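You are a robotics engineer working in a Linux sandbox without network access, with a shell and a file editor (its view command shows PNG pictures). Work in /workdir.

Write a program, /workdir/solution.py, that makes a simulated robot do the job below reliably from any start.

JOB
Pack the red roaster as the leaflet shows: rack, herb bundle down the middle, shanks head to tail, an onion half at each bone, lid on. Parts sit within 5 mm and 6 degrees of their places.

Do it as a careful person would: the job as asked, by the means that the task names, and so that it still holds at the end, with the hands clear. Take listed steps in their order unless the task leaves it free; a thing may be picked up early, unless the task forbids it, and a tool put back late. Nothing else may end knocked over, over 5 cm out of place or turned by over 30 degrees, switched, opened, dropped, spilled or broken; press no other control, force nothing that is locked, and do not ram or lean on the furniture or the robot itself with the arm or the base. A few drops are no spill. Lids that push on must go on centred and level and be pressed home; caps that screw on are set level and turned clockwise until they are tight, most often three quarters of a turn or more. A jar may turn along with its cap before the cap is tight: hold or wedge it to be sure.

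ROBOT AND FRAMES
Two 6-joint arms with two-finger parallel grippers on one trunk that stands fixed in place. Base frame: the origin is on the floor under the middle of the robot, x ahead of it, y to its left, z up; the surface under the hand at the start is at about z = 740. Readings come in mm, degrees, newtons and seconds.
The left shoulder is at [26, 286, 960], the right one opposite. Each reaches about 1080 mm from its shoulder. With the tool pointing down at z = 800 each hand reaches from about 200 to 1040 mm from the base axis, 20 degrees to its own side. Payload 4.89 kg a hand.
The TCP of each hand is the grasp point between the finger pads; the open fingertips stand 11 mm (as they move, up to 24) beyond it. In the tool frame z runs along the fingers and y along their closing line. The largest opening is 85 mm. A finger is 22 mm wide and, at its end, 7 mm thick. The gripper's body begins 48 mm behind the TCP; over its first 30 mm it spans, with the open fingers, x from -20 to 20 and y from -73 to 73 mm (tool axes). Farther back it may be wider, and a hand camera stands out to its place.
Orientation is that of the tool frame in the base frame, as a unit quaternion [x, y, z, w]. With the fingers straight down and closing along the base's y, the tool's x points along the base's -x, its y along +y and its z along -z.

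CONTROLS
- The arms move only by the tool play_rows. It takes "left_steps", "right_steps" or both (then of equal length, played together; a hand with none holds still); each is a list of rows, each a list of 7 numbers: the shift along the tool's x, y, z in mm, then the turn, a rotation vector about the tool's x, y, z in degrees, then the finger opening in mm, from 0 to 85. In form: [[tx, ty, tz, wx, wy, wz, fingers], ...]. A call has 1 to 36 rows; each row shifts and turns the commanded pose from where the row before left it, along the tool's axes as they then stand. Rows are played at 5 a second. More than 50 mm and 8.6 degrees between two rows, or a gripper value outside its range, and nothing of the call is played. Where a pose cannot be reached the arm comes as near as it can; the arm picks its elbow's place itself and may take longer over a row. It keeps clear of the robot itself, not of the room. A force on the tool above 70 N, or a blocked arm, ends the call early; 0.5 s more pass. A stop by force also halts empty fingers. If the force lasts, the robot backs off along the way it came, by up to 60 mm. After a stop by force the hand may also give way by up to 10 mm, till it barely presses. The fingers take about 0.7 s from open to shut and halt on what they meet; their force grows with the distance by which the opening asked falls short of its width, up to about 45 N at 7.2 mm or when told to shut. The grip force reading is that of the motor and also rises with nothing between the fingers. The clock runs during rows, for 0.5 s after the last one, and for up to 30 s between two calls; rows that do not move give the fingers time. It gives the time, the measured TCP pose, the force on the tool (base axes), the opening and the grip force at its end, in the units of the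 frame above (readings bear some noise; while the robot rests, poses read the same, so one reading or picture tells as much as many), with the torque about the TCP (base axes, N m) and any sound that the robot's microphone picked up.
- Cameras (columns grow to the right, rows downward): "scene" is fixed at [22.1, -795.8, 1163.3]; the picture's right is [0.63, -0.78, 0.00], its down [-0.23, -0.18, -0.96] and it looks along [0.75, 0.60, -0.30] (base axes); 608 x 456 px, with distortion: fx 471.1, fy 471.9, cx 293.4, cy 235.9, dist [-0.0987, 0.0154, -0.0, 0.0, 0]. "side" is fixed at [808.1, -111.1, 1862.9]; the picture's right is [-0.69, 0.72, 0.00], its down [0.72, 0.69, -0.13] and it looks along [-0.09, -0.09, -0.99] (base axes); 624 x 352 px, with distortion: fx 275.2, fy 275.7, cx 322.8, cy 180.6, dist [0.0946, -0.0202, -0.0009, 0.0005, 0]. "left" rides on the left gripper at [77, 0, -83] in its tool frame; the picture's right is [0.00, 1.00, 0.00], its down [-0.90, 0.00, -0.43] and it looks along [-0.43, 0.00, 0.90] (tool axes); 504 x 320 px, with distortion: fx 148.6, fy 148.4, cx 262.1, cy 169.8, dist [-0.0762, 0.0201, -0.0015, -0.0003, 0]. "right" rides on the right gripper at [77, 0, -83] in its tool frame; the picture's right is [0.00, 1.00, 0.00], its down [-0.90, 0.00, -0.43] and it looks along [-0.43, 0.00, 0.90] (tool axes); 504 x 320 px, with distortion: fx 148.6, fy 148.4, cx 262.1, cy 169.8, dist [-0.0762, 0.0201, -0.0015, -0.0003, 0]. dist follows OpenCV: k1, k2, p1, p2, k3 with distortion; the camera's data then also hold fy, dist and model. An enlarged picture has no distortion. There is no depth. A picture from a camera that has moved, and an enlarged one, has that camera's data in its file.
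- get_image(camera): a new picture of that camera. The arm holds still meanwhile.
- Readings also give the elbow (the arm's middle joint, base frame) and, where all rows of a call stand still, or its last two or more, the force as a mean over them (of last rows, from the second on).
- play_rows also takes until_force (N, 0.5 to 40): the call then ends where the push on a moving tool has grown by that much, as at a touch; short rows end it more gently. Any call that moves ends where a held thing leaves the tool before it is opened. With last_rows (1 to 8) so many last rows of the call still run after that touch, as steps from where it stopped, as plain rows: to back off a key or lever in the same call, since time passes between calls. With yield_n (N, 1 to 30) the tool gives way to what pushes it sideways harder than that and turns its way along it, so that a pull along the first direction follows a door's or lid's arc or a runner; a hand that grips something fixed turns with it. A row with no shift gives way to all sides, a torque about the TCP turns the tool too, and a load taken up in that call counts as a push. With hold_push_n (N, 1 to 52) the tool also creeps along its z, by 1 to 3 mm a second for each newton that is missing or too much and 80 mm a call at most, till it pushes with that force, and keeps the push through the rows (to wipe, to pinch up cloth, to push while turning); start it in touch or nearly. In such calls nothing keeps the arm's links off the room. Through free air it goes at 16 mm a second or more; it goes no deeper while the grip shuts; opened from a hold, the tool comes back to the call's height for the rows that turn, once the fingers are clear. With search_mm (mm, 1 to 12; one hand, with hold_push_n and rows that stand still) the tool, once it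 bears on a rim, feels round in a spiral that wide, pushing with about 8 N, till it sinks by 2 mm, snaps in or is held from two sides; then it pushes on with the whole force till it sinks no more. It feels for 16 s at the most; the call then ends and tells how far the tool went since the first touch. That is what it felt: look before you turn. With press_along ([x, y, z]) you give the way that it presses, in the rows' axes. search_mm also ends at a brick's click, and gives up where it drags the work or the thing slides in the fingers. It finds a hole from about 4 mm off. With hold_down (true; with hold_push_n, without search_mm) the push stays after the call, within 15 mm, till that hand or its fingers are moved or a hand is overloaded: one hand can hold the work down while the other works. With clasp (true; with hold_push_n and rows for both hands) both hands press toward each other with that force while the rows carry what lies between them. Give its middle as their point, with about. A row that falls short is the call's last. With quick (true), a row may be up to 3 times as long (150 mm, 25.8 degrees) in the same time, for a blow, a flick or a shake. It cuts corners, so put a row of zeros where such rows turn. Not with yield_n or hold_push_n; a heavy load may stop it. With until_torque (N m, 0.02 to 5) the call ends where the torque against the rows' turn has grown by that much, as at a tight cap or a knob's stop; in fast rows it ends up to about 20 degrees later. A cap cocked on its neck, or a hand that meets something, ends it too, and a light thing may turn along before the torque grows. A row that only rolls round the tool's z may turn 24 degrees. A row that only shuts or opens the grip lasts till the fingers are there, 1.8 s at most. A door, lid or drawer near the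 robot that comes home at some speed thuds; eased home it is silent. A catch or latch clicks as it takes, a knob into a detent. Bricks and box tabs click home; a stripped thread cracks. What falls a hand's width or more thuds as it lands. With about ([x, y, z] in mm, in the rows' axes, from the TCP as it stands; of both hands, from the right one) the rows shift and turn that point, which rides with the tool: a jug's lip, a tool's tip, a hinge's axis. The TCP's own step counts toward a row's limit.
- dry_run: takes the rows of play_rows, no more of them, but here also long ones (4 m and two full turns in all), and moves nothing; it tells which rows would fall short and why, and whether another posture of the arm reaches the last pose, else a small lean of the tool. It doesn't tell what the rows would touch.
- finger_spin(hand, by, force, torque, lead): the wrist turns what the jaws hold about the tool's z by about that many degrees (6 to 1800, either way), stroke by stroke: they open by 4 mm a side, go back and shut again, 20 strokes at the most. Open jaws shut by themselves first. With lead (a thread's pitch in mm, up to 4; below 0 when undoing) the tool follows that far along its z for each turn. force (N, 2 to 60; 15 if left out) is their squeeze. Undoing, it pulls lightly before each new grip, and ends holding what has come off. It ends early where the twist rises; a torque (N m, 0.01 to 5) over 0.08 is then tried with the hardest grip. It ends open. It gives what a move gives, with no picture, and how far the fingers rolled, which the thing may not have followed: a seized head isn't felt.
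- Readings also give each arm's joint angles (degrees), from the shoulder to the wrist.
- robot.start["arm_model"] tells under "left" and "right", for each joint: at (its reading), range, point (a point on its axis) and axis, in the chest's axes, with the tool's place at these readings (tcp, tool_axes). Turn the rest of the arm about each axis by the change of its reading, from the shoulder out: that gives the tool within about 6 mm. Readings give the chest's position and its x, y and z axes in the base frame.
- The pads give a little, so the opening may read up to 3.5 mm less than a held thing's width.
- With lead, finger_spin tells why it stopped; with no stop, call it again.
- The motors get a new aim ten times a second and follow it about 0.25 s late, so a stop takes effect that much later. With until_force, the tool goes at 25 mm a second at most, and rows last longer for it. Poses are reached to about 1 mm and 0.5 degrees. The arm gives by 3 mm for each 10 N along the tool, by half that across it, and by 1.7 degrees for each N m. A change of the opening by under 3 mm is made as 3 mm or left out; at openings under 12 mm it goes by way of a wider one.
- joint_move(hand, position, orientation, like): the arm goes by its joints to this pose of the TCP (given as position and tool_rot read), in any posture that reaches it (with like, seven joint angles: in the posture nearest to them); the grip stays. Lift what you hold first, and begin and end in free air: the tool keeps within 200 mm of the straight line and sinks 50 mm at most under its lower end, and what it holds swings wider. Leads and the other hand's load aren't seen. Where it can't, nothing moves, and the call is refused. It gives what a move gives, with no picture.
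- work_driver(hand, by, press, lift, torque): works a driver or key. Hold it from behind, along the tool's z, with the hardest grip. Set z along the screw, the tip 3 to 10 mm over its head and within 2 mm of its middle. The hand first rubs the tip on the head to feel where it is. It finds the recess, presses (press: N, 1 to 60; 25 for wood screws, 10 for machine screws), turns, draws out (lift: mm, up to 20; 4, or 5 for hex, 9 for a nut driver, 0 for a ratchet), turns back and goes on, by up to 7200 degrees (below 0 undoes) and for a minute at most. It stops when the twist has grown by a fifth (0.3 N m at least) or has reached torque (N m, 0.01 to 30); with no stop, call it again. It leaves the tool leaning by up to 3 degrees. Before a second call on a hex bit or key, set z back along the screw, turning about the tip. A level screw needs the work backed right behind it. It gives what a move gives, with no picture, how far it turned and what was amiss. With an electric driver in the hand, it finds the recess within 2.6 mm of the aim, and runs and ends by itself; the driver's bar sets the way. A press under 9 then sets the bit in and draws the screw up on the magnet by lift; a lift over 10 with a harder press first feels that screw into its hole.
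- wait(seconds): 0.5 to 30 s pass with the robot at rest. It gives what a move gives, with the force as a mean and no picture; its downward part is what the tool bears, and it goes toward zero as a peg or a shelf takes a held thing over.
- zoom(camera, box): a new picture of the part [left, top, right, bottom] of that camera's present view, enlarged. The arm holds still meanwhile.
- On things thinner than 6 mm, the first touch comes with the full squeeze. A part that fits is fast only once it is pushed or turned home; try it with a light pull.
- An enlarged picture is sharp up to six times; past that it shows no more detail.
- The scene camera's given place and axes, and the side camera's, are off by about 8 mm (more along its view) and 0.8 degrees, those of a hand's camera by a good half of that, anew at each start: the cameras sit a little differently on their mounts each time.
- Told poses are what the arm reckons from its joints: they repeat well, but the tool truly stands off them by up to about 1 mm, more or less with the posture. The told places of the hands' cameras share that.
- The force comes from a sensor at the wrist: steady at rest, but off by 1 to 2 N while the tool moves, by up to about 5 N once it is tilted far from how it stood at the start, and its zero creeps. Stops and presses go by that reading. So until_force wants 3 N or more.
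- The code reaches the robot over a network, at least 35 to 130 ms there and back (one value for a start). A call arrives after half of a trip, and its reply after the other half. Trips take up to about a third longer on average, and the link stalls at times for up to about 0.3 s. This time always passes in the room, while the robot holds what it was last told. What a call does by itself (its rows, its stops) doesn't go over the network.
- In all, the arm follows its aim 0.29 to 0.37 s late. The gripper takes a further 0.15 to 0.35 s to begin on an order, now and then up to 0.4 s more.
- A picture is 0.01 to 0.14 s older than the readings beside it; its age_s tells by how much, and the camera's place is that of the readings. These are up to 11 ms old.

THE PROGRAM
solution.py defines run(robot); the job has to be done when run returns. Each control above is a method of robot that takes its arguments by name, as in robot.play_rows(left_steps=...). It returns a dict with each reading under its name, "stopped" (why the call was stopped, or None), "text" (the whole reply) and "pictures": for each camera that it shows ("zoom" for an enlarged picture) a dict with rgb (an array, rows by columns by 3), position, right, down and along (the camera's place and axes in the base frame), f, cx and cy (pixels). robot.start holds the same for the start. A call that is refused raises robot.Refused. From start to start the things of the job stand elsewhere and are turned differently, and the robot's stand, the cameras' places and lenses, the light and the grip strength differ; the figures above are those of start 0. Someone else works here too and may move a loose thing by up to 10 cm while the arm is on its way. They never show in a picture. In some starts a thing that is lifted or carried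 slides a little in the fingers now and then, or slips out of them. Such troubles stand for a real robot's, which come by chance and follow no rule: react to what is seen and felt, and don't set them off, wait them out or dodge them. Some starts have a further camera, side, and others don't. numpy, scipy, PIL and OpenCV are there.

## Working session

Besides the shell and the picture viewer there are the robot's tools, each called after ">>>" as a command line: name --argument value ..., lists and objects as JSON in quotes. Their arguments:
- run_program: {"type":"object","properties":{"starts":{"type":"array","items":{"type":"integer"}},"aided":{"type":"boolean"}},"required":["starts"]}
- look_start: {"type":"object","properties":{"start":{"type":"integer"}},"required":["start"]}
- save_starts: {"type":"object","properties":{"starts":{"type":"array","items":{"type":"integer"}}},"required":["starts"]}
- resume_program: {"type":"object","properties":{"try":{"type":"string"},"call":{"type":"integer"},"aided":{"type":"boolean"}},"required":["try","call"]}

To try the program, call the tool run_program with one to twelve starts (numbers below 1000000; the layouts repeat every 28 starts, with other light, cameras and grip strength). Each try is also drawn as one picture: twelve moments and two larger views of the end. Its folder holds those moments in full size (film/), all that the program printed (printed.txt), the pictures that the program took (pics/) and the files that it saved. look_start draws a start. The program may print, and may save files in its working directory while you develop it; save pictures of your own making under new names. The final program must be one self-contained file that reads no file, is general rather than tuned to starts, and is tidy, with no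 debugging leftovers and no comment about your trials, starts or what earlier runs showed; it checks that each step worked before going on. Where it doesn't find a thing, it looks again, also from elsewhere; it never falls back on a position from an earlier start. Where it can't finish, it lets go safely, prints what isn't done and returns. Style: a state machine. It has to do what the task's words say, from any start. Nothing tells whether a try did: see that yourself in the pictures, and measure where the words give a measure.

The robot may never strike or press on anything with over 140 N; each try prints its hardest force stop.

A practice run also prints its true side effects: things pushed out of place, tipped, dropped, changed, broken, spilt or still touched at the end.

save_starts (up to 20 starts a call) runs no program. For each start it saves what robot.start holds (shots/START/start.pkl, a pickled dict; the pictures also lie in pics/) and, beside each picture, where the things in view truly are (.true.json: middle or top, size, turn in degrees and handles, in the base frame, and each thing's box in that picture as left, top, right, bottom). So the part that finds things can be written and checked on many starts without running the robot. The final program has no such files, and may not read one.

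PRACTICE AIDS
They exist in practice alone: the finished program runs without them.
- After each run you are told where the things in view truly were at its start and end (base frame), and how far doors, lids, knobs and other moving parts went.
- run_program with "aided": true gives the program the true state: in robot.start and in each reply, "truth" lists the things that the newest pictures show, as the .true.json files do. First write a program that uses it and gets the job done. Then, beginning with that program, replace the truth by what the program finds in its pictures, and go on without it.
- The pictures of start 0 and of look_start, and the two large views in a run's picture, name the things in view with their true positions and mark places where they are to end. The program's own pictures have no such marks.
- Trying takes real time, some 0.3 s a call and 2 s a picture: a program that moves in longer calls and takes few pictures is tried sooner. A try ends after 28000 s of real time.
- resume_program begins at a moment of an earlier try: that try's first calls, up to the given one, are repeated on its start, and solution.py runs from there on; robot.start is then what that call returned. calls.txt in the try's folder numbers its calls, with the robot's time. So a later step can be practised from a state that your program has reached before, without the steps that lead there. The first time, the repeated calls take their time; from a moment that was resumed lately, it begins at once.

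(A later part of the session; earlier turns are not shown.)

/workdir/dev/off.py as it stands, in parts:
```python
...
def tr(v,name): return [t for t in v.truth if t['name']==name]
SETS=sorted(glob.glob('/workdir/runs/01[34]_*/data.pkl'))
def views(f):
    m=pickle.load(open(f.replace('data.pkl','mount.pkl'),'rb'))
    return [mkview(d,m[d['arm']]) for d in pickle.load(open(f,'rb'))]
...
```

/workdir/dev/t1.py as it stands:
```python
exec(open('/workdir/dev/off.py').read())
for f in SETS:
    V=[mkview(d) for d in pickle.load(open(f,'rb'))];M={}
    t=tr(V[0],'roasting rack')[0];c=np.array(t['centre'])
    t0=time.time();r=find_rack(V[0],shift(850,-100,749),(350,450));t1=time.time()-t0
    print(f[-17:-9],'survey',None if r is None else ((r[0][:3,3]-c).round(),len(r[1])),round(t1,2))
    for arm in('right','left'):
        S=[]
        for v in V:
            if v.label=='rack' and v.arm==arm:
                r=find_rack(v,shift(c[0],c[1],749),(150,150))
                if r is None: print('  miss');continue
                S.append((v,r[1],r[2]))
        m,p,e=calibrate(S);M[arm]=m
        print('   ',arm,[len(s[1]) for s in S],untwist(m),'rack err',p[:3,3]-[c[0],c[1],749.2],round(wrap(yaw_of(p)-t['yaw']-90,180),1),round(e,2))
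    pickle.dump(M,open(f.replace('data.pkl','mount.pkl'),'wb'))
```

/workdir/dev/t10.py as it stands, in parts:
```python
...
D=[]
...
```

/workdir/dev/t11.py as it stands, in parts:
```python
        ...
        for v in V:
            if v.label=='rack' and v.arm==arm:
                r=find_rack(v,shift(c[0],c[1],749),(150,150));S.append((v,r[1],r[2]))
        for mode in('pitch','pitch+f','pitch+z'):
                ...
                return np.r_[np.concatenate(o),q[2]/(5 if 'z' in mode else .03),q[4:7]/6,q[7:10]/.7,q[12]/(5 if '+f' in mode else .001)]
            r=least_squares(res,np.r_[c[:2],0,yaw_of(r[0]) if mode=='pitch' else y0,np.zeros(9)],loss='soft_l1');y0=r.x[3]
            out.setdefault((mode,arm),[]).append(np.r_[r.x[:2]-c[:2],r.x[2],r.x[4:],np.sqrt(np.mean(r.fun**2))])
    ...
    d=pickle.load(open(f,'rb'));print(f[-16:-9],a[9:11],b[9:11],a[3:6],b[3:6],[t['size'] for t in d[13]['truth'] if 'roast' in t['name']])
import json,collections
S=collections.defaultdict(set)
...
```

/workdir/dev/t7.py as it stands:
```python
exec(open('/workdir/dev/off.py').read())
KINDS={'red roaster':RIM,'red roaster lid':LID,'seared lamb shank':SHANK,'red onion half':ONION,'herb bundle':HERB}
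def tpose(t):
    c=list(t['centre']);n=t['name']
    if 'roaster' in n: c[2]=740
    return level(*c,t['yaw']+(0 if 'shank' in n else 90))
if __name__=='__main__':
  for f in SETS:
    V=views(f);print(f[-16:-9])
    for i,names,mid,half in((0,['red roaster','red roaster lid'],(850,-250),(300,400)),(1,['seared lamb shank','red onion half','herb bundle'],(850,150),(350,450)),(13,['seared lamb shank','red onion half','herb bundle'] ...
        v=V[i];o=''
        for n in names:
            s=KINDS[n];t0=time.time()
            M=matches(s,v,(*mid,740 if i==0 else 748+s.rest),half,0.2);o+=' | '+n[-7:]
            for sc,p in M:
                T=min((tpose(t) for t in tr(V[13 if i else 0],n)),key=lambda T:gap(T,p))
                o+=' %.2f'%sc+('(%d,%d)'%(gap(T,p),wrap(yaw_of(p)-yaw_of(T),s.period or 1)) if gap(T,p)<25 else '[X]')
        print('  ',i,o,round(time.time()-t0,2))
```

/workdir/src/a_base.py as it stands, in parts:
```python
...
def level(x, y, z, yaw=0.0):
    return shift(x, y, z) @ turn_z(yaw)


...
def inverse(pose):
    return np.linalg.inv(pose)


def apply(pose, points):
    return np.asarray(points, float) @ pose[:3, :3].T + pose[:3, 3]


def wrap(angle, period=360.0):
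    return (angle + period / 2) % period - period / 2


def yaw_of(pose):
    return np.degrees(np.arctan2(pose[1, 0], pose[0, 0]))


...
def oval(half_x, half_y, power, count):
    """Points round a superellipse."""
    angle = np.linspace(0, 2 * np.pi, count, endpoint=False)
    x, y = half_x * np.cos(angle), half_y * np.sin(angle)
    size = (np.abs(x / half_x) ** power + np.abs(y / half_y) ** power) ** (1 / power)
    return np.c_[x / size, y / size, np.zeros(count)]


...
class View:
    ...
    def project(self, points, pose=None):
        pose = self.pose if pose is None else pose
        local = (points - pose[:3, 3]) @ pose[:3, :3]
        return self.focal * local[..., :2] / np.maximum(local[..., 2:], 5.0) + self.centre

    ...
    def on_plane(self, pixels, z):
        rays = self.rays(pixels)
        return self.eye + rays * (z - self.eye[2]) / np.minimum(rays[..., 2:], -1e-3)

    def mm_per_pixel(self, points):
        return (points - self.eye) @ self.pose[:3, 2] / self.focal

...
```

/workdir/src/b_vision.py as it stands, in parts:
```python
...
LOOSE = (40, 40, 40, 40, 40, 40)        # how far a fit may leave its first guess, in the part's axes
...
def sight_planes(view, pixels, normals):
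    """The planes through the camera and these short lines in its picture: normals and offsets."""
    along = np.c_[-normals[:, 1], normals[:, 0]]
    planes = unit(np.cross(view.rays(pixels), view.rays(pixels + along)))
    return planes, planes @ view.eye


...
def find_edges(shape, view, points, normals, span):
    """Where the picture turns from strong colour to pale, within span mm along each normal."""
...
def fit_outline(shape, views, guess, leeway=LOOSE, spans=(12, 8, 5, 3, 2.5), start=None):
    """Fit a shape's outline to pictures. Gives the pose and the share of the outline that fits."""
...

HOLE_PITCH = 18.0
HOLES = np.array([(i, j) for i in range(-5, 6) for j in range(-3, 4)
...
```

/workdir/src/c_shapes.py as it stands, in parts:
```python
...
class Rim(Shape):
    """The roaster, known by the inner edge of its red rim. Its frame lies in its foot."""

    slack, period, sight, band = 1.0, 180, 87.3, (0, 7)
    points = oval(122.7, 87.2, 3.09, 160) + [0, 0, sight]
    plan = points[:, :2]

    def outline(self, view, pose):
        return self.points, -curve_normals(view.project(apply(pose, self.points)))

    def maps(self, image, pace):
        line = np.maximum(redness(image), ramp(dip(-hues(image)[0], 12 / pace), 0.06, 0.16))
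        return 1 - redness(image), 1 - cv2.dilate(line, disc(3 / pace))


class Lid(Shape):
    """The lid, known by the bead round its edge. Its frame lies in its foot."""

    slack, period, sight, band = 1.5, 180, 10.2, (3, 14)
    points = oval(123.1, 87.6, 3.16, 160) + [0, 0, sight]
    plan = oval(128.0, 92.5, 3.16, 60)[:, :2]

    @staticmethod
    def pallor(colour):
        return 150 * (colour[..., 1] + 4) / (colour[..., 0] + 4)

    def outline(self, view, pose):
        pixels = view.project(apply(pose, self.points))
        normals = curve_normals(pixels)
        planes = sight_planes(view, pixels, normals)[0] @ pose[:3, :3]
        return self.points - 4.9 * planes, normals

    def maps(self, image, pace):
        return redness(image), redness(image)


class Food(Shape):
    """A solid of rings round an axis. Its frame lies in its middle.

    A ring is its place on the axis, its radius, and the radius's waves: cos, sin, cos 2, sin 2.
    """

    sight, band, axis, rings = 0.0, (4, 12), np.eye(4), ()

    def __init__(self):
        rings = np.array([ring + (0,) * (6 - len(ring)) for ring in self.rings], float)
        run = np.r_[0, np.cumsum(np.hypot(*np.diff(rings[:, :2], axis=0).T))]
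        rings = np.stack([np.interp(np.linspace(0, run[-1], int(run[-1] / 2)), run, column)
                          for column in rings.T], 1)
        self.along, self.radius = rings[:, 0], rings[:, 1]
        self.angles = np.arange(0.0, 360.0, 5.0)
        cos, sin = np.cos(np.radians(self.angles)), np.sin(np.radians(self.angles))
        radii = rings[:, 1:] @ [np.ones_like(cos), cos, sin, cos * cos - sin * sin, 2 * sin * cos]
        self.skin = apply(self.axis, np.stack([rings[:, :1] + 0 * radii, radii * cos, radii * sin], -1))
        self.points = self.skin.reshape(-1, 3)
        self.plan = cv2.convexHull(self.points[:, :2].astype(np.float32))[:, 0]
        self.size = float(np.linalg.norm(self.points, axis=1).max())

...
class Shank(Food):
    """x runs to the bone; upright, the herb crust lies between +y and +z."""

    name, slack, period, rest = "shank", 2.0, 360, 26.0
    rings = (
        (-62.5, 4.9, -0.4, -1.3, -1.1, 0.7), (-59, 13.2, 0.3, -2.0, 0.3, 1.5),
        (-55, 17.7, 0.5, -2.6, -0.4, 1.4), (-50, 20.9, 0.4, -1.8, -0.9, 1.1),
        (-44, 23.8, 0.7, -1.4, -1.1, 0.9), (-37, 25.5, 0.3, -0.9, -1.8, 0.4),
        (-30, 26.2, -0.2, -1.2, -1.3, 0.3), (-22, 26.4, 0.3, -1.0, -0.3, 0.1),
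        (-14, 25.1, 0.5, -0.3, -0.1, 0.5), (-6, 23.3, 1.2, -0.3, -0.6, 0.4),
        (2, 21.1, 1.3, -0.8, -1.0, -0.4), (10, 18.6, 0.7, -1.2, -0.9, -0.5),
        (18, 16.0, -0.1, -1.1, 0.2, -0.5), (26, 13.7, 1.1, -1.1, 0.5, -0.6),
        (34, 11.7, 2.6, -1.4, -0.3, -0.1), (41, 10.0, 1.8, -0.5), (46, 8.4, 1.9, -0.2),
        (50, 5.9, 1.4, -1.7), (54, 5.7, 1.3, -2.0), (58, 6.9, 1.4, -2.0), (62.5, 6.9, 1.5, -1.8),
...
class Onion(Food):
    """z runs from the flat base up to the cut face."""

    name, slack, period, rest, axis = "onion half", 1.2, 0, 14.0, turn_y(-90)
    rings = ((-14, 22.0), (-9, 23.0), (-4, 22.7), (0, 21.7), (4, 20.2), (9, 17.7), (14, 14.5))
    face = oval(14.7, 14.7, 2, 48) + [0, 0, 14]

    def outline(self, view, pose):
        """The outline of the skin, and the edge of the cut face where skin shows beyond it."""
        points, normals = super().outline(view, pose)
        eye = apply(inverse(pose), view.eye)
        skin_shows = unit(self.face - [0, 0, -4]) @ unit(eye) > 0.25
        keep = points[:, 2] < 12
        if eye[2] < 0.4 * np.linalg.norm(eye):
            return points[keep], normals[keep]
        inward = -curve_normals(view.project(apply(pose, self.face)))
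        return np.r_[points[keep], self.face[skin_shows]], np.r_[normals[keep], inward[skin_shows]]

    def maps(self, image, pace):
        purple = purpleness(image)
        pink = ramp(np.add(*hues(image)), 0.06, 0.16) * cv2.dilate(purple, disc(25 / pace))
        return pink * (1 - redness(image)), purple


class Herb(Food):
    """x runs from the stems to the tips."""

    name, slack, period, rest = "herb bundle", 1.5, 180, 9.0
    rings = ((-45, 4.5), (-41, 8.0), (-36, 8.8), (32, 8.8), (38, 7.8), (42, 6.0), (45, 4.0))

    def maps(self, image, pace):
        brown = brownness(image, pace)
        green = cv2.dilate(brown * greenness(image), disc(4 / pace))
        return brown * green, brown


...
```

```bash
cd /workdir && python3 - <<'E'
s=open('dev/t11.py').read()
s=s.replace("if v.label=='rack' and v.arm==arm:","if v.label in('rack','survey','food','roaster') and v.arm==arm:").replace(";S.append((v,r[1],r[2]))","\n                if r is None or len(r[1])<45: continue\n                rr=r;S.append((v,r[1]*(1 if not S or abs(wrap(yaw_of(r[0])-y1))<90 else -1),r[2]));y1=yaw_of(r[0])")
s=s.replace("yaw_of(r[0]) if mode","yaw_of(rr[0]) if mode")
s=s[:s.index("import json")]
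open('dev/t11.py','w').write(s)
E
python3 dev/t11.py
```

```text
('pitch', 'right') 
 [ 0.04 -0.11  0.    0.29  0.68  2.15 -0.04  0.27  0.07 -1.41 -1.95 -0.    0.16] 
 [0.34 0.84 0.   1.61 2.15 4.25 0.2  0.34 0.26 0.2  0.19 0.   0.03]
('pitch+f', 'right') 
 [ 0.04 -0.11  0.    0.4   0.62  2.48 -0.06  0.25  0.07 -1.41 -1.95 -0.15  0.16] 
 [0.34 0.84 0.   1.53 2.19 4.29 0.2  0.34 0.27 0.21 0.18 0.23 0.03]
('pitch+z', 'right') 
 [ 0.05 -0.11  0.42  0.3   0.94  1.75 -0.05  0.28  0.05 -1.38 -1.93 -0.    0.14] 
 [0.36 0.85 0.74 1.63 2.13 4.81 0.2  0.34 0.25 0.23 0.21 0.   0.03]
('pitch', 'left') 
 [-0.18  0.13 -0.   -0.38  1.32 -1.82  0.1   0.14 -0.15 -1.29 -1.85 -0.    0.18] 
 [1.1  1.11 0.   2.94 3.77 4.62 0.37 0.26 0.33 0.42 0.44 0.   0.06]
('pitch+f', 'left') 
 [-0.17  0.14 -0.   -0.64  1.14 -0.74  0.07  0.2  -0.16 -1.3  -1.84 -0.4   0.17] 
 [1.1  1.11 0.   3.07 3.59 4.04 0.35 0.26 0.33 0.37 0.4  0.55 0.05]
('pitch+z', 'left') 
 [-0.19  0.16 -0.58 -0.38  0.88 -1.39  0.09  0.15 -0.18 -1.29 -1.85 -0.    0.16] 
 [1.1  1.11 0.58 2.94 3.54 4.36 0.36 0.26 0.34 0.41 0.43 0.   0.06]
[[ 1.81  1.77 -0.    1.89 -1.08 -5.12 -0.07 -0.22  0.11 -1.46 -2.04  0.02  0.12]
 [ 0.67  0.54  0.   -2.38  3.43 -2.5  -0.34  0.38 -0.15 -1.35 -1.93 -0.28  0.17]
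 [-1.33 -0.03 -0.   -3.74  2.94 -8.    0.12  0.57 -0.34 -1.5  -2.03 -0.04  0.14]
 [-0.45 -1.45 -0.   -4.96  5.63 -0.98  0.75  0.49 -0.77 -1.3  -1.8  -0.99  0.26]
 [ 1.49  0.73 -0.   -1.72 -3.82  4.29 -0.09 -0.05 -0.46 -1.04 -1.61 -0.51  0.2 ]
 [-1.34 -1.44 -0.    6.96 -1.12  2.25 -0.14  0.22 -0.34 -1.48 -2.04  0.16  0.14]
 [ 0.64  0.65 -0.01  0.38  8.2  -3.53  0.41  0.29 -0.42 -0.24 -0.67 -1.82  0.25]
 [-1.52 -0.97 -0.   -0.72  1.12 -3.58 -0.01 -0.03  0.22 -1.55 -2.04 -0.48  0.18]
 [-0.63  1.05 -0.   -2.73  0.57  5.86  0.35  0.39  0.32 -1.62 -2.17  0.11  0.12]
 [-0.44  1.55 -0.   -0.77 -4.15  1.44 -0.52 -0.17  0.27 -1.29 -1.86 -0.35  0.15]
 [-0.8  -0.92  0.    0.69  0.88  1.69  0.29  0.32 -0.17 -1.5  -2.07 -0.2   0.1 ]]
start30 [-1.54 -2.08] [-1.46 -2.04] [-2.17  0.97  2.94] [ 1.87 -1.08 -5.08] [[180.0, 290.0, 88.0], [149.0, 219.0, 62.0], [184.0, 254.0, 60.0]]
start56 [-1.43 -2.  ] [-1.37 -1.95] [ 1.77 -2.94  2.86] [-2.11  3.45 -3.15] [[180.0, 290.0, 88.0], [149.0, 219.0, 62.0], [184.0, 254.0, 60.0]]
start61 [-1.58 -2.07] [-1.49 -2.03] [-0.81  1.67  3.65] [-3.72  2.98 -8.12] [[180.0, 290.0, 88.0], [149.0, 219.0, 62.0], [184.0, 254.0, 60.0]]
start62 [-1.1  -1.69] [-1.43 -1.95] [ 0.25  2.24 -3.96] [-4.    5.87 -3.09] [[180.0, 290.0, 88.0], [149.0, 219.0, 62.0], [184.0, 254.0, 60.0]]
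start63 [-1.22 -1.83] [-1.08 -1.66] [1.56 1.65 3.15] [-1.37 -3.72  3.05] [[180.0, 290.0, 88.0], [149.0, 219.0, 62.0], [184.0, 254.0, 60.0]]
start64 [-1.52 -2.07] [-1.43 -1.99] [-0.51  0.33  5.51] [ 6.81 -1.04  2.49] [[180.0, 290.0, 88.0], [149.0, 219.0, 62.0], [184.0, 254.0, 60.0]]
start71 [-1.8  -2.33] [-0.05 -0.52] [1.98 4.15 4.79] [ 1.25  9.3  -9.18] [[180.0, 290.0, 88.0], [149.0, 219.0, 62.0], [184.0, 254.0, 60.0]]
start72 [-1.31 -1.84] [-1.58 -2.08] [ 0.68 -3.41 -0.67] [-0.24  1.1  -4.67] [[180.0, 290.0, 88.0], [149.0, 219.0, 62.0], [184.0, 254.0, 60.0]]
start75 [-1.27 -1.85] [-1.59 -2.15] [-1.36  2.43 -7.44] [-2.83  0.58  6.05] [[180.0, 290.0, 88.0], [149.0, 219.0, 62.0], [184.0, 254.0, 60.0]]
start77 [-1.54 -2.06] [-1.25 -1.85] [-1.34  0.85  7.65] [-0.59 -3.9   0.48] [[180.0, 290.0, 88.0], [149.0, 219.0, 62.0], [184.0, 254.0, 60.0]]
start81 [-1.15 -1.68] [-1.49 -2.07] [ 3.18 -0.42  5.13] [0.8  1.01 1.16] [[180.0, 290.0, 88.0], [149.0, 219.0, 62.0], [184.0, 254.0, 60.0]]
```

```bash
cd /workdir && sed -i 's/^HOLE_PITCH = 18.0/HOLE_PITCH = (17.74, 17.64)/' src/b_vision.py && python3 dev/t1.py | grep -v survey && cat > dev/t12.py <<'E'
__name__='x'
exec(open('/workdir/dev/t7.py').read())
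for n,I,z,x0 in(('red roaster',[6],87.3,(122.7,87.2,3.09)),('red roaster lid',[7,8],10.2,(123.1,87.6,3.16))):
    s=KINDS[n];X=[]
    for f in SETS:
        V=views(f);T=tpose(tr(V[0],n)[0]);vs=[V[i] for i in I]
        p,sh=fit_outline(s,vs,T,LOOSE,(4,3));D=[]
        for v in vs:
            o,nn=s.outline(v,p);px,ok,_=find_edges(s,v,apply(p,o),nn,3);pl,of=sight_planes(v,px,nn);D.append((ok,pl,of,o-s.points))
        def res(q):
            P=oval(*q[:3],160)+[0,0,z+q[6]];R=level(q[3],q[4],740,q[5])
            return np.r_[np.concatenate([((apply(R,P+d)*pl).sum(1)-of)[ok] for ok,pl,of,d in D]),q[6]/(5 if s is LID else .01)]
        r=least_squares(res,np.r_[x0,T[:2,3],yaw_of(T),0],loss='soft_l1',f_scale=.4);X.append(np.r_[r.x[:3],r.x[3:5]-T[:2,3],r.x[6],np.abs(r.fun).mean()])
    print(n);print(np.array(X));print(np.mean(X,0))
E
python3 dev/t12.py;python3 dev/t10.py onion|tail -4; python3 dev/t10.py herb|tail -2; python3 dev/t10.py shank|head -3
```

```text
    right [61, 59, 58, 58] [-1.48  0.94  2.18 -0.17 -0.36  0.3 ] rack err [-0.14 -0.12  0.61] -0.8 0.17
    left [61, 58, 57, 58] [ 2.06 -1.04 -4.89 -0.04 -0.28  0.2 ] rack err [ 1.81  1.78 -0.19] -0.5 0.12
    right [61, 58, 58, 58] [ 2.12 -3.63  2.86 -0.    0.55 -0.32] rack err [-0.42 -0.38  0.02] -0.5 0.2
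    left [61, 59, 59, 58] [-1.4   3.73 -2.75 -0.25  0.11  0.13] rack err [ 0.67  0.54 -0.06] -0.8 0.19
    right [61, 59, 58, 58] [ 0.49  2.04  3.14 -0.38  0.33  0.03] rack err [ 0.48 -0.98  0.07] -0.7 0.13
    left [61, 59, 59, 58] [-2.46  2.75 -7.97  0.12  0.27 -0.22] rack err [-1.33 -0.   -0.24] -0.7 0.18
    right [61, 59, 58, 58] [-1.55  2.1  -3.21  0.11  0.42 -0.56] rack err [0.66 1.01 0.48] 0.9 0.19
    left [61, 58, 59, 58] [-2.28  2.51 -2.68  0.21 -0.29  0.08] rack err [-0.47 -1.41 -0.53] -0.5 0.41
    right [61, 56, 58, 58] [ 1.93  1.45  3.74 -0.09  0.66  0.16] rack err [-0.15 -1.39 -0.1 ] -0.2 0.28
    left [61, 59, 59, 55] [-0.21 -3.74  4.28 -0.01 -0.4  -0.33] rack err [ 1.47  0.71 -0.05] -0.2 0.36
    right [61, 58, 58, 58] [-0.31  0.39  5.44  0.07  0.5  -0.29] rack err [-0.4  -0.35 -0.33] 0.2 0.3
    left [61, 59, 59, 59] [ 7.54 -1.11  2.72 -0.12  0.03 -0.09] rack err [-1.34 -1.43 -0.23] -0.5 0.24
    right [61, 55, 59, 54] [ 2.17  4.1   3.26 -0.07  0.56 -0.25] rack err [-0.05 -0.4  -0.05] 0.3 0.13
    left [61, 59, 59, 57] [ 0.38  5.61 -3.92  0.17  0.25 -0.3 ] rack err [ 0.6   0.65 -0.68] 0.6 0.39
    right [61, 57, 61, 58] [-0.17 -2.96 -0.66  0.29  0.59  0.08] rack err [-0.07  0.15  0.53] 0.7 0.13
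    left [61, 59, 59, 54] [-2.14  1.12 -4.73  0.04  0.32 -0.01] rack err [-1.58 -0.93 -0.33] 0.5 0.37
    right [61, 58, 59, 58] [-0.39  3.13 -7.78  0.13 -0.02  0.03] rack err [ 0.36 -0.28  0.93] -0.4 0.33
    left [61, 59, 58, 56] [-2.59  0.51  5.69  0.32  0.34  0.37] rack err [-0.63  1.06 -0.03] -0.3 0.2
    right [61, 59, 58, 58] [-1.64  0.46  7.37 -0.29 -0.16 -0.21] rack err [-0.14 -0.42 -0.18] 0.3 0.13
    left [61, 59, 58, 58] [-0.57 -3.93  1.51 -0.38 -0.18  0.12] rack err [-0.45  1.55 -0.41] 0.4 0.21
    right [61, 58, 58, 58] [ 2.55 -0.76  5.88 -0.41  0.24  0.09] rack err [0.43 1.81 0.1 ] -0.5 0.26
    left [61, 59, 59, 58] [ 1.35  0.66  1.14  0.24  0.14 -0.01] rack err [-0.8  -0.91  0.01] -0.5 0.12
red roaster
[[120.45  85.61   3.09  -0.93  -0.87   0.     0.11]
 [120.39  85.56   3.08  -0.47  -0.36   0.     0.08]
 [120.45  85.58   3.08   0.49  -0.98   0.     0.09]
 [120.39  85.58   3.09   0.99  -0.47   0.     0.11]
 [120.23  85.51   3.09  -0.69  -1.21   0.     0.1 ]
 [120.25  85.43   3.08  -0.06  -0.59   0.     0.11]
 [120.65  85.83   3.09  -0.04  -0.82   0.     0.13]
 [120.44  85.63   3.08  -0.28  -1.31   0.     0.14]
 [120.65  85.74   3.08   0.94  -0.81   0.     0.1 ]
 [120.22  85.48   3.09  -0.51  -0.78   0.     0.12]
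 [120.42  85.7    3.09   0.86   0.54   0.     0.1 ]]
[120.41  85.61   3.09   0.03  -0.7    0.     0.11]
red roaster lid
[[121.57  86.68   3.16  -0.42  -0.57  -0.77   0.29]
 [121.09  86.16   3.17  -1.4   -0.69  -0.73   0.15]
 [121.62  86.56   3.15   0.3   -1.99  -1.34   0.24]
 [122.44  86.58   3.14  -0.09   0.61   0.06   0.5 ]
 [121.45  86.53   3.15  -0.55  -1.54  -1.1    0.19]
 [121.33  86.22   3.15  -0.11   0.    -1.39   0.46]
 [121.14  86.38   3.17  -1.24  -0.46  -0.74   0.45]
 [122.08  86.97   3.14  -1.32   0.41  -1.43   0.7 ]
 [121.21  86.35   3.16   0.47  -1.47   0.02   0.14]
 [121.36  86.62   3.13  -0.84  -0.66  -0.68   0.28]
 [121.71  86.58   3.15   1.32   0.99  -1.72   0.38]]
[121.54  86.51   3.15  -0.35  -0.49  -0.89   0.34]
face 14.397997579585214
[0.13 0.26 0.48] [1.08 1.28 0.38] 0.82 [(-14, 20.9), (-9, 21.9), (-4, 22.1), (0, 21.3), (4, 20.2), (9, 18.2), (14, 14.5)]
face 14.398008388231865
[0.13 0.26 0.45] [1.08 1.28 0.38] 0.82 [(-14, 20.9), (-9, 21.9), (-4, 22.1), (0, 21.3), (4, 20.2), (9, 18.3), (14, 14.5)]
[-0.12  0.49  0.74] [1.08 1.43 1.83] 0.89 [(-45, 4.2), (-41, 7.0), (-36, 8.9), (32, 8.9), (38, 8.3), (42, 5.8), (45, 3.8)]
[-0.16  0.47  0.76] [1.05 1.47 1.9 ] 0.89 [(-45, 4.2), (-41, 6.8), (-36, 8.9), (32, 8.9), (38, 8.3), (42, 5.8), (45, 3.8)]
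[-0.03  0.14 -2.4 ] [0.99 0.9  0.97] 0.96 [(-62.5, 4.5), (-59, 12.9), (-55, 17.5), (-50, 20.8), (-44, 23.6), (-37, 25.1), (-30, 25.6), (-22, 26.2), (-14, 24.9), (-6, 23.3), (2, 20.6), (10, 18.3), (18, 15.6), (26, 13.5), (34, 11.3), (41, 9.7), (46, 8.2), (50, 5.5), (54, 5.6), (58, 7.0), (62.5, 6.7)]
[ 0.03  0.16 -2.1 ] [1.   0.9  0.99] 0.96 [(-62.5, 4.2), (-59, 12.7), (-55, 17.3), (-50, 20.7), (-44, 23.6), (-37, 25.0), (-30, 25.4), (-22, 26.1), (-14, 24.7), (-6, 23.2), (2, 20.2), (10, 18.1), (18, 15.5), (26, 13.4), (34, 11.2), (41, 9.7), (46, 8.0), (50, 5.3), (54, 5.6), (58, 7.1), (62.5, 6.5)]
[ 0.08  0.16 -1.94] [1.02 0.89 1.01] 0.96 [(-62.5, 3.9), (-59, 12.6), (-55, 17.3), (-50, 20.7), (-44, 23.6), (-37, 24.9), (-30, 25.3), (-22, 26.1), (-14, 24.6), (-6, 23.2), (2, 20.0), (10, 18.0), (18, 15.4), (26, 13.3), (34, 11.2), (41, 9.7), (46, 7.9), (50, 5.2), (54, 5.6), (58, 7.2), (62.5, 6.3)]<string>:104: RuntimeWarning: divide by zero encountered in power
<string>:105: RuntimeWarning: divide by zero encountered in divide
<string>:105: RuntimeWarning: invalid value encountered in divide
<string>:68: RuntimeWarning: invalid value encountered in matmul
```

```bash
cd /workdir && python3 - <<'E'
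s=open('src/c_shapes.py').read()
s=s.replace("oval(122.7, 87.2, 3.09, 160)","oval(120.4, 85.6, 3.09, 160)").replace("oval(123.1, 87.6, 3.16, 160)","oval(121.4, 86.4, 3.15, 160)").replace("1.5, 180, 10.2, (3, 14)","1.5, 180, 9.3, (3, 14)").replace("oval(128.0, 92.5, 3.16, 60)","oval(126.3, 91.3, 3.15, 60)")
s=s.replace("((-14, 22.0), (-9, 23.0), (-4, 22.7), (0, 21.7), (4, 20.2), (9, 17.7), (14, 14.5))","((-14, 20.7), (-9, 22.0), (-4, 22.2), (0, 21.4), (4, 20.3), (9, 18.2), (14, 14.5))").replace("oval(14.7, 14.7, 2, 48)","oval(14.4, 14.4, 2, 48)")
s=s.replace("((-45, 4.5), (-41, 8.0), (-36, 8.8), (32, 8.8), (38, 7.8), (42, 6.0), (45, 4.0))","((-45, 4.2), (-41, 7.2), (-36, 8.9), (32, 8.9), (38, 8.3), (42, 5.8), (45, 3.8))")
open('src/c_shapes.py','w').write(s)
E
cat > dev/t13.py <<'E'
__name__='x'
exec(open('/workdir/dev/t7.py').read())
D=[]
for f in SETS:
    V=views(f)
    for i in (14,16):
        vs=V[i:i+2];c=vs[0].on_plane(vs[0].size/2,765)
        t=min(tr(vs[0],'seared lamb shank'),key=lambda t:np.linalg.norm(np.array(t['centre'][:2])-c[:2]))
        if t['tilt']==0 and '75' not in f: D.append((vs,tpose(t)))
R0=np.array([r+(0,)*(6-len(r)) for r in Shank.rings],float);R0[1:,1]*=0.98;R=R0.copy();X=R[:,0];n=len(X)
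for it in range(8):
    Shank.rings=tuple(map(tuple,R));s=Shank();A=[];b=[];E=[];S=[]
    for vs,T in D:
        p,sh=fit_outline(s,vs,T,(40,40,40,.02,.02,40),(4,3));E.append(np.r_[apply(inverse(T),p[:3,3]),wrap(yaw_of(p)-yaw_of(T))]);S.append(sh)
        E0=np.mean(E0s,0) if it else np.array([0,0,-2.4,-.5])
        p=p@level(*-E0[:3],-E0[3])
        for v in vs:
            o,nn=s.outline(v,p);W=apply(p,o);px,ok,_=find_edges(s,v,W,nn,4)
            e=((px-v.project(W))*nn).sum(1)*v.mm_per_pixel(W)
            pl=-sight_planes(v,px,nn)[0]@p[:3,:3];th=np.arctan2(o[:,2],o[:,1]);g=pl[:,1]*np.cos(th)+pl[:,2]*np.sin(th)
            H=np.stack([np.interp(o[:,0],X,np.eye(n)[k]) for k in range(n)],1)
            B=np.stack([th*0+1,np.cos(th),np.sin(th),np.cos(2*th),np.sin(2*th)],1)*g[:,None]
            ok&=np.abs(o[:,0])<61.5
            A.append((H[:,:,None]*B[:,None]).reshape(len(o),-1)[ok]);b.append(e[ok])
    E0s=E;A=np.vstack(A);b=np.concatenate(b);w=1/(1+b**2)
    Dm=np.diff(np.eye(n),axis=0);K=np.kron(np.eye(n),np.diag([1,1,1,10,5]))*1+np.kron(Dm.T@Dm,np.eye(5))*8
    R[:,1:]+=0.8*np.linalg.solve((A.T*w)@A+K,(A.T*w)@b-K@(R-R0)[:,1:].ravel()).reshape(n,5)
    print(np.mean(E,0),np.std(E,0),np.mean(S).round(2),np.median(np.abs(b)).round(2))
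print(R.round(1));print(s.points.min(0),s.points.max(0))
np.save('dev/shankR.npy',R)
E
python3 dev/t13.py
```

```text
[-0.08  0.18 -1.96 -0.51] [1.01 0.9  1.05 0.44] 0.95 1.1
[-0.06  0.19 -0.38 -0.18] [1.01 0.9  1.05 0.42] 0.96 0.9
[0.   0.07 0.81 0.17] [1.02 0.91 1.06 0.42] 0.96 0.39
[ 0.06 -0.04  0.91  0.25] [1.01 0.92 1.05 0.41] 0.97 0.51
[ 0.04 -0.08  0.18  0.06] [1.01 0.92 1.05 0.42] 0.97 0.52
[-0.   -0.05 -0.58 -0.16] [1.02 0.92 1.07 0.41] 0.97 0.32
[-0.01  0.01 -0.78 -0.21] [1.01 0.92 1.06 0.4 ] 0.97 0.38
[-0.01  0.03 -0.46 -0.1 ] [1.02 0.92 1.07 0.41] 0.97 0.44
[[-62.5   3.9   0.2  -2.   -1.2   0.3]
 [-59.   12.    1.   -2.8   0.2   1.2]
 [-55.   16.9   1.1  -3.6  -0.5   1.2]
 [-50.   20.2   1.3  -2.9  -0.9   0.6]
 [-44.   23.4   1.2  -2.8  -1.1   0.7]
 [-37.   24.8   0.8  -2.8  -1.8   0.3]
 [-30.   25.3   0.5  -3.6  -1.4   0.2]
 [-22.   26.2   1.3  -4.   -0.2  -0.8]
 [-14.   24.7   1.2  -2.7  -0.2   0.1]
 [ -6.   22.7   1.9  -1.1  -0.8   0.1]
 [  2.   19.9   1.4  -1.7  -1.3  -0.5]
 [ 10.   17.7   0.9  -2.1  -1.   -0.6]
 [ 18.   15.4  -0.3  -2.9   0.1  -0.2]
 [ 26.   13.    1.   -3.3   0.4  -0.4]
 [ 34.   10.7   3.   -3.5  -0.5  -0.2]
 [ 41.    9.5   1.4  -2.6  -0.1  -0.3]
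 [ 46.    7.7   1.6  -2.2  -0.2  -0.4]
 [ 50.    5.2   1.2  -3.6  -0.3  -0.2]
 [ 54.    5.1   1.1  -4.   -0.4  -0.2]
 [ 58.    6.6   1.1  -4.2  -0.5  -0.2]
 [ 62.5   6.7   1.2  -3.9  -0.2  -0.1]]
[-62.5  -24.81 -30.14] [62.5  27.6  24.05]
```

```bash
cd /workdir && python3 - <<'E'
s=open('src/c_shapes.py').read()
old=s[s.index("        (-62.5, 4.9,"):s.index("    )\n\n    def maps(self, image, pace):\n        return (brown")]
new='''        (-62.5, 4.2, 0.2, -2.0), (-59, 12.3, 1.0, -2.8), (-55, 17.0, 1.1, -3.4, -0.5),
        (-50, 20.3, 1.2, -3.0, -0.9), (-44, 23.4, 1.2, -2.8, -1.1), (-37, 24.8, 0.8, -2.9, -1.6),
        (-30, 25.4, 0.6, -3.5, -1.3), (-22, 26.1, 1.2, -3.7, -0.3), (-14, 24.7, 1.2, -2.7, -0.3),
        (-6, 22.7, 1.8, -1.6, -0.8), (2, 20.0, 1.4, -1.9, -1.2), (10, 17.7, 0.9, -2.3, -1.0),
        (18, 15.4, -0.2, -2.9), (26, 13.0, 1.0, -3.3), (34, 10.9, 2.8, -3.5), (41, 9.5, 1.5, -2.7),
        (46, 7.7, 1.6, -2.5), (50, 5.3, 1.2, -3.6), (54, 5.2, 1.1, -4.0), (58, 6.6, 1.1, -4.2),
        (62.5, 6.7, 1.2, -4.0),
'''
s=s.replace(old,new)
s=s.replace("ring + (0,) * (6 - len(ring))","ring + (0,) * (5 - len(ring))").replace(", cos * cos - sin * sin, 2 * sin * cos]",", cos * cos - sin * sin]").replace("waves: cos, sin, cos 2, sin 2.","waves: cos, sin, cos 2.")
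s=s.replace("        self.points = self.skin.reshape(-1, 3)\n","        self.skin[..., 2] = np.maximum(self.skin[..., 2], -self.rest)\n        self.points = self.skin.reshape(-1, 3)\n")
open('src/c_shapes.py','w').write(s)
E
python3 dev/t9.py rim | cut -c1-120; python3 dev/t9.py herb;python3 dev/t9.py onion;python3 dev/t9.py shank 16
```

```text
start30 | aster 0.95 [-0.9 -0.9  0.1] 1.0 [-0.1  0.1 -0.4] | r lid 0.88 [-0.4 -0.5 -0.2] 0.97 [ 0.6 -0.  -0.1] | r lid 0
start56 | aster 0.95 [-0.5 -0.3 -0.5] 1.0 [-0.2  0.1 -0.2] | r lid 0.84 [-1.4 -0.7  0.2] 0.92 [-0.1  0.3  0.4] | r lid 0
start61 | aster 0.94 [ 0.5 -1.  -0.5] 1.0 [-0.2  0.2 -0.5] | r lid 0.9 [ 0.2 -2.  -0. ] 1.0 [-0.1  0.   0.2] | r lid 0.9
start62 | aster 0.94 [ 1.  -0.4  0.7] 1.0 [-0.3 -0.7  0.5] | r lid 0.89 [-1.7 -0.3  1.4] 0.8 [ 1.2 -0.6 -0.3] | r lid 0.
start63 | aster 0.94 [-0.8 -1.1 -0.1] 1.0 [-0.3  0.1  0. ] | r lid 0.89 [-0.6 -1.5 -0.2] 1.0 [0.  0.2 0.2] | r lid 0.89 
start64 | aster 0.92 [ 0.  -0.6  0.5] 1.0 [-0.6  0.3 -0.2] | r lid 0.85 [-0.  -0.2  0.2] 0.91 [-0.5 -0.4 -0.5] | r lid 0
start71 | aster 0.95 [-0.2 -0.8  0.3] 1.0 [ 0.6  0.4 -0. ] | r lid 0.9 [-1.2 -0.6 -0.1] 0.98 [ 0.2 -0.7 -0.2] | r lid 0.
start72 | aster 0.95 [-0.3 -1.3  1. ] 1.0 [-0.1  0.4 -0.2] | r lid 0.85 [-0.1  0.2  0.4] 0.71 [-0.3  1.6  1.3] | r lid 0
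start75 | aster 0.96 [ 0.9 -0.8 -0.5] 1.0 [ 0.3 -0.3  0.3] | r lid 0.86 [ 0.5 -1.5 -0.1] 1.0 [0.8 0.3 0.3] | r lid 0.86 
start77 | aster 0.95 [-0.5 -0.8  0.3] 0.99 [-0.5  0.3 -0.3] | r lid 0.88 [ 0.9  0.5 -0. ] 0.92 [0.3 0.7 0.2] | r lid 0.8
start81 | aster 0.95 [0.8 0.5 0.1] 0.99 [0.2 0.2 0.1] | r lid 0.88 [ 1.3  1.  -0.4] 1.0 [-0.5  0.6  0.1] | r lid 0.88 [ 
start30 flip 0.01 | [ 1.   1.5 -0.2] yaw -0.2 roll 0 pitch -0 tilt 0/0 share 0.94  0.1s 
start56 flip 0.02 | [-4.8 -2.9  6.1] yaw 1.5 roll 0 pitch 4 tilt 4/0 share 0.76  0.1s 
start61 flip -0.02 | [-0.8  0.7 -0.1] yaw 0.0 roll -0 pitch -0 tilt 0/0 share 0.94  0.1s 
start62 flip 0.02 | [-1.7  1.9  2. ] yaw -0.4 roll 0 pitch 0 tilt 0/0 share 0.83  0.1s 
start63 flip -0.01 | [-1.5  1.4 -0.5] yaw 0.3 roll 0 pitch 1 tilt 1/0 share 0.94  0.1s 
start64 flip 0.0 | [-0.6 -1.   0.4] yaw 0.0 roll -0 pitch -0 tilt 0/0 share 0.91  0.1s 
start71 flip 0.01 | [ 0.8  0.1 -0.3] yaw 0.4 roll 0 pitch 0 tilt 0/0 share 0.88  0.1s 
start72 flip -0.0 | [ 1.3  2.  -0.5] yaw 0.4 roll 0 pitch -0 tilt 0/0 share 0.86  0.1s 
start75 flip 0.01 | [-0.4 -0.  -0. ] yaw -0.1 roll -0 pitch 0 tilt 0/0 share 0.92  0.1s 
start77 flip 0.0 | [-0.9 -0.1 -1.6] yaw -0.2 roll 0 pitch 0 tilt 0/60 share 0.94  0.1s 
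start81 flip 0.0 | [ 0.5 -0.4 -0.1] yaw -1.2 roll -0 pitch 12 tilt 12/15 share 0.93  0.1s 
start30 | [1.1 2.1 0.4] yaw 0.0 roll 0 pitch 0 tilt 0/0 share 0.89  0.0s | [2.1 2.3 0.6] yaw 0.0 roll -0 pitch -0 tilt 0/0 share 0.88  0.0s 
start56 | [ 1.2  0.6 -1.8] yaw -0.3 roll -26 pitch 1 tilt 26/26 share 0.87  0.1s | [ 0.2  0.6 -0.7] yaw 0.0 roll 0 pitch 1 tilt 1/0 share 0.75  0.0s 
start61 | [-1.5 -0.2  0.4] yaw 0.0 roll 1 pitch 0 tilt 1/0 share 0.91  0.0s | [-1.5 -0.2  0. ] yaw -0.0 roll 17 pitch -0 tilt 17/17 share 0.80  0.0s 
start62 | [-0.4 -0.6 -0.2] yaw 0.0 roll -0 pitch -0 tilt 0/0 share 0.92  0.1s | [-0.2 -1.3 -1.8] yaw -0.0 roll -1 pitch 0 tilt 1/0 share 0.91  0.1s 
start63 | [ 1.2  1.1 -0.2] yaw -0.0 roll -0 pitch 0 tilt 0/0 share 0.78  0.0s | [1.8 1.3 0.3] yaw -0.0 roll -1 pitch 0 tilt 1/0 share 0.85  0.0s 
start64 | [-0.7  0.   0.1] yaw -0.0 roll 1 pitch -1 tilt 1/0 share 0.82  0.1s | [-1.  -0.3  0.2] yaw 0.0 roll 0 pitch 0 tilt 0/0 share 0.80  0.0s 
start71 | [-0.1  2.7 -0.8] yaw 0.0 roll 2 pitch 0 tilt 2/0 share 0.71  0.0s | [ 1.   1.9 -2.6] yaw 0.0 roll 1 pitch 0 tilt 1/0 share 0.73  0.1s 
start72 | [-1.8 -0.7 -0.6] yaw 0.0 roll 2 pitch 0 tilt 2/0 share 0.73  0.0s | [-1.6 -0.9 -0.6] yaw 0.0 roll 2 pitch 0 tilt 2/0 share 0.71  0.0s 
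start75 | [-0.4  1.2  0.5] yaw -0.0 roll 0 pitch -0 tilt 0/0 share 0.86  0.0s | [0.4 1.  0.2] yaw -0.0 roll 0 pitch -0 tilt 0/0 share 0.83  0.0s 
start77 | [-0.4  2.1  0. ] yaw 0.0 roll -0 pitch -0 tilt 0/0 share 0.82  0.0s | [-0.2  1.2  0.6] yaw -0.0 roll -0 pitch 0 tilt 0/0 share 0.85  0.0s 
start81 | [ 0.  -0.6 -0.1] yaw -0.0 roll 0 pitch -0 tilt 0/0 share 0.92  0.1s | [-0.8 -0.9  0.8] yaw -0.0 roll 0 pitch -1 tilt 1/0 share 0.76  0.0s 
start30 | [-0.1 -2.8 -1.1] yaw 0.3 roll 82 pitch 15 tilt 82/81 share 0.84  0.2s | [1.4 0.6 0.2] yaw 0.3 roll 2 pitch 0 tilt 2/0 share 0.97  0.2s 
start56 | [ 0.7  0.5 -0.6] yaw -0.3 roll 1 pitch 0 tilt 1/0 share 0.97  0.2s | [ 0.9  0.5 -1.1] yaw -0.2 roll 2 pitch 0 tilt 2/0 share 0.97  0.2s 
start61 | [ 0.5 -1.   0.4] yaw -0.3 roll 6 pitch -0 tilt 6/0 share 0.98  0.2s | [-1.9 -0.8  1.4] yaw -0.1 roll 2 pitch 1 tilt 2/0 share 0.98  0.2s 
start62 | [ 0.5  0.5 -1.3] yaw -0.3 roll 7 pitch 0 tilt 7/0 share 0.96  0.2s | [ 0.4 -1.4  1.4] yaw -0.2 roll 16 pitch 11 tilt 19/15 share 0.92  0.2s 
start63 | [ 2.  -0.3  0.3] yaw -0.2 roll 5 pitch 1 tilt 5/0 share 0.99  0.2s | [ 1.3 -0.4  0.5] yaw -0.2 roll 5 pitch 0 tilt 5/0 share 0.97  0.2s 
start64 | [-0.6 -2.2  0.9] yaw 0.6 roll -158 pitch 7 tilt 157/110 share 0.48  0.2s | [-0.9 -1.2  0.3] yaw -0.4 roll 1 pitch 0 tilt 1/0 share 0.98  0.2s 
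start71 | [ 0.9  0.4 -2.9] yaw 0.8 roll 5 pitch 0 tilt 5/0 share 0.91  0.2s | [-0.1  0.6 -2.1] yaw 0.6 roll 5 pitch 0 tilt 5/0 share 0.94  0.2s 
start72 | [-0.2  1.  -1. ] yaw 1.1 roll 6 pitch -0 tilt 6/0 share 0.95  0.2s | [ 1.  -2.7 -0.5] yaw 0.5 roll 80 pitch 15 tilt 81/81 share 0.87  0.2s 
start75 | [ 1.4 -0.9 -1.3] yaw 0.8 roll 5 pitch 1 tilt 5/0 share 0.94  0.2s | [-0.5 -0.8  0.8] yaw 0.4 roll 5 pitch 5 tilt 7/5 share 0.94  0.2s 
start77 | [ 0.1 -1.9  0.2] yaw 0.5 roll 101 pitch 13 tilt 101/103 share 0.82  0.2s | [-0.4  0.6  0.3] yaw 0.2 roll 2 pitch 0 tilt 2/0 share 0.97  0.2s 
start81 | [-0.2 -2.1  1. ] yaw -0.0 roll 5 pitch 1 tilt 5/0 share 0.98  0.2s | [-1.  -1.5  0.4] yaw -0.3 roll 5 pitch 0 tilt 5/0 share 0.97  0.2s 
```

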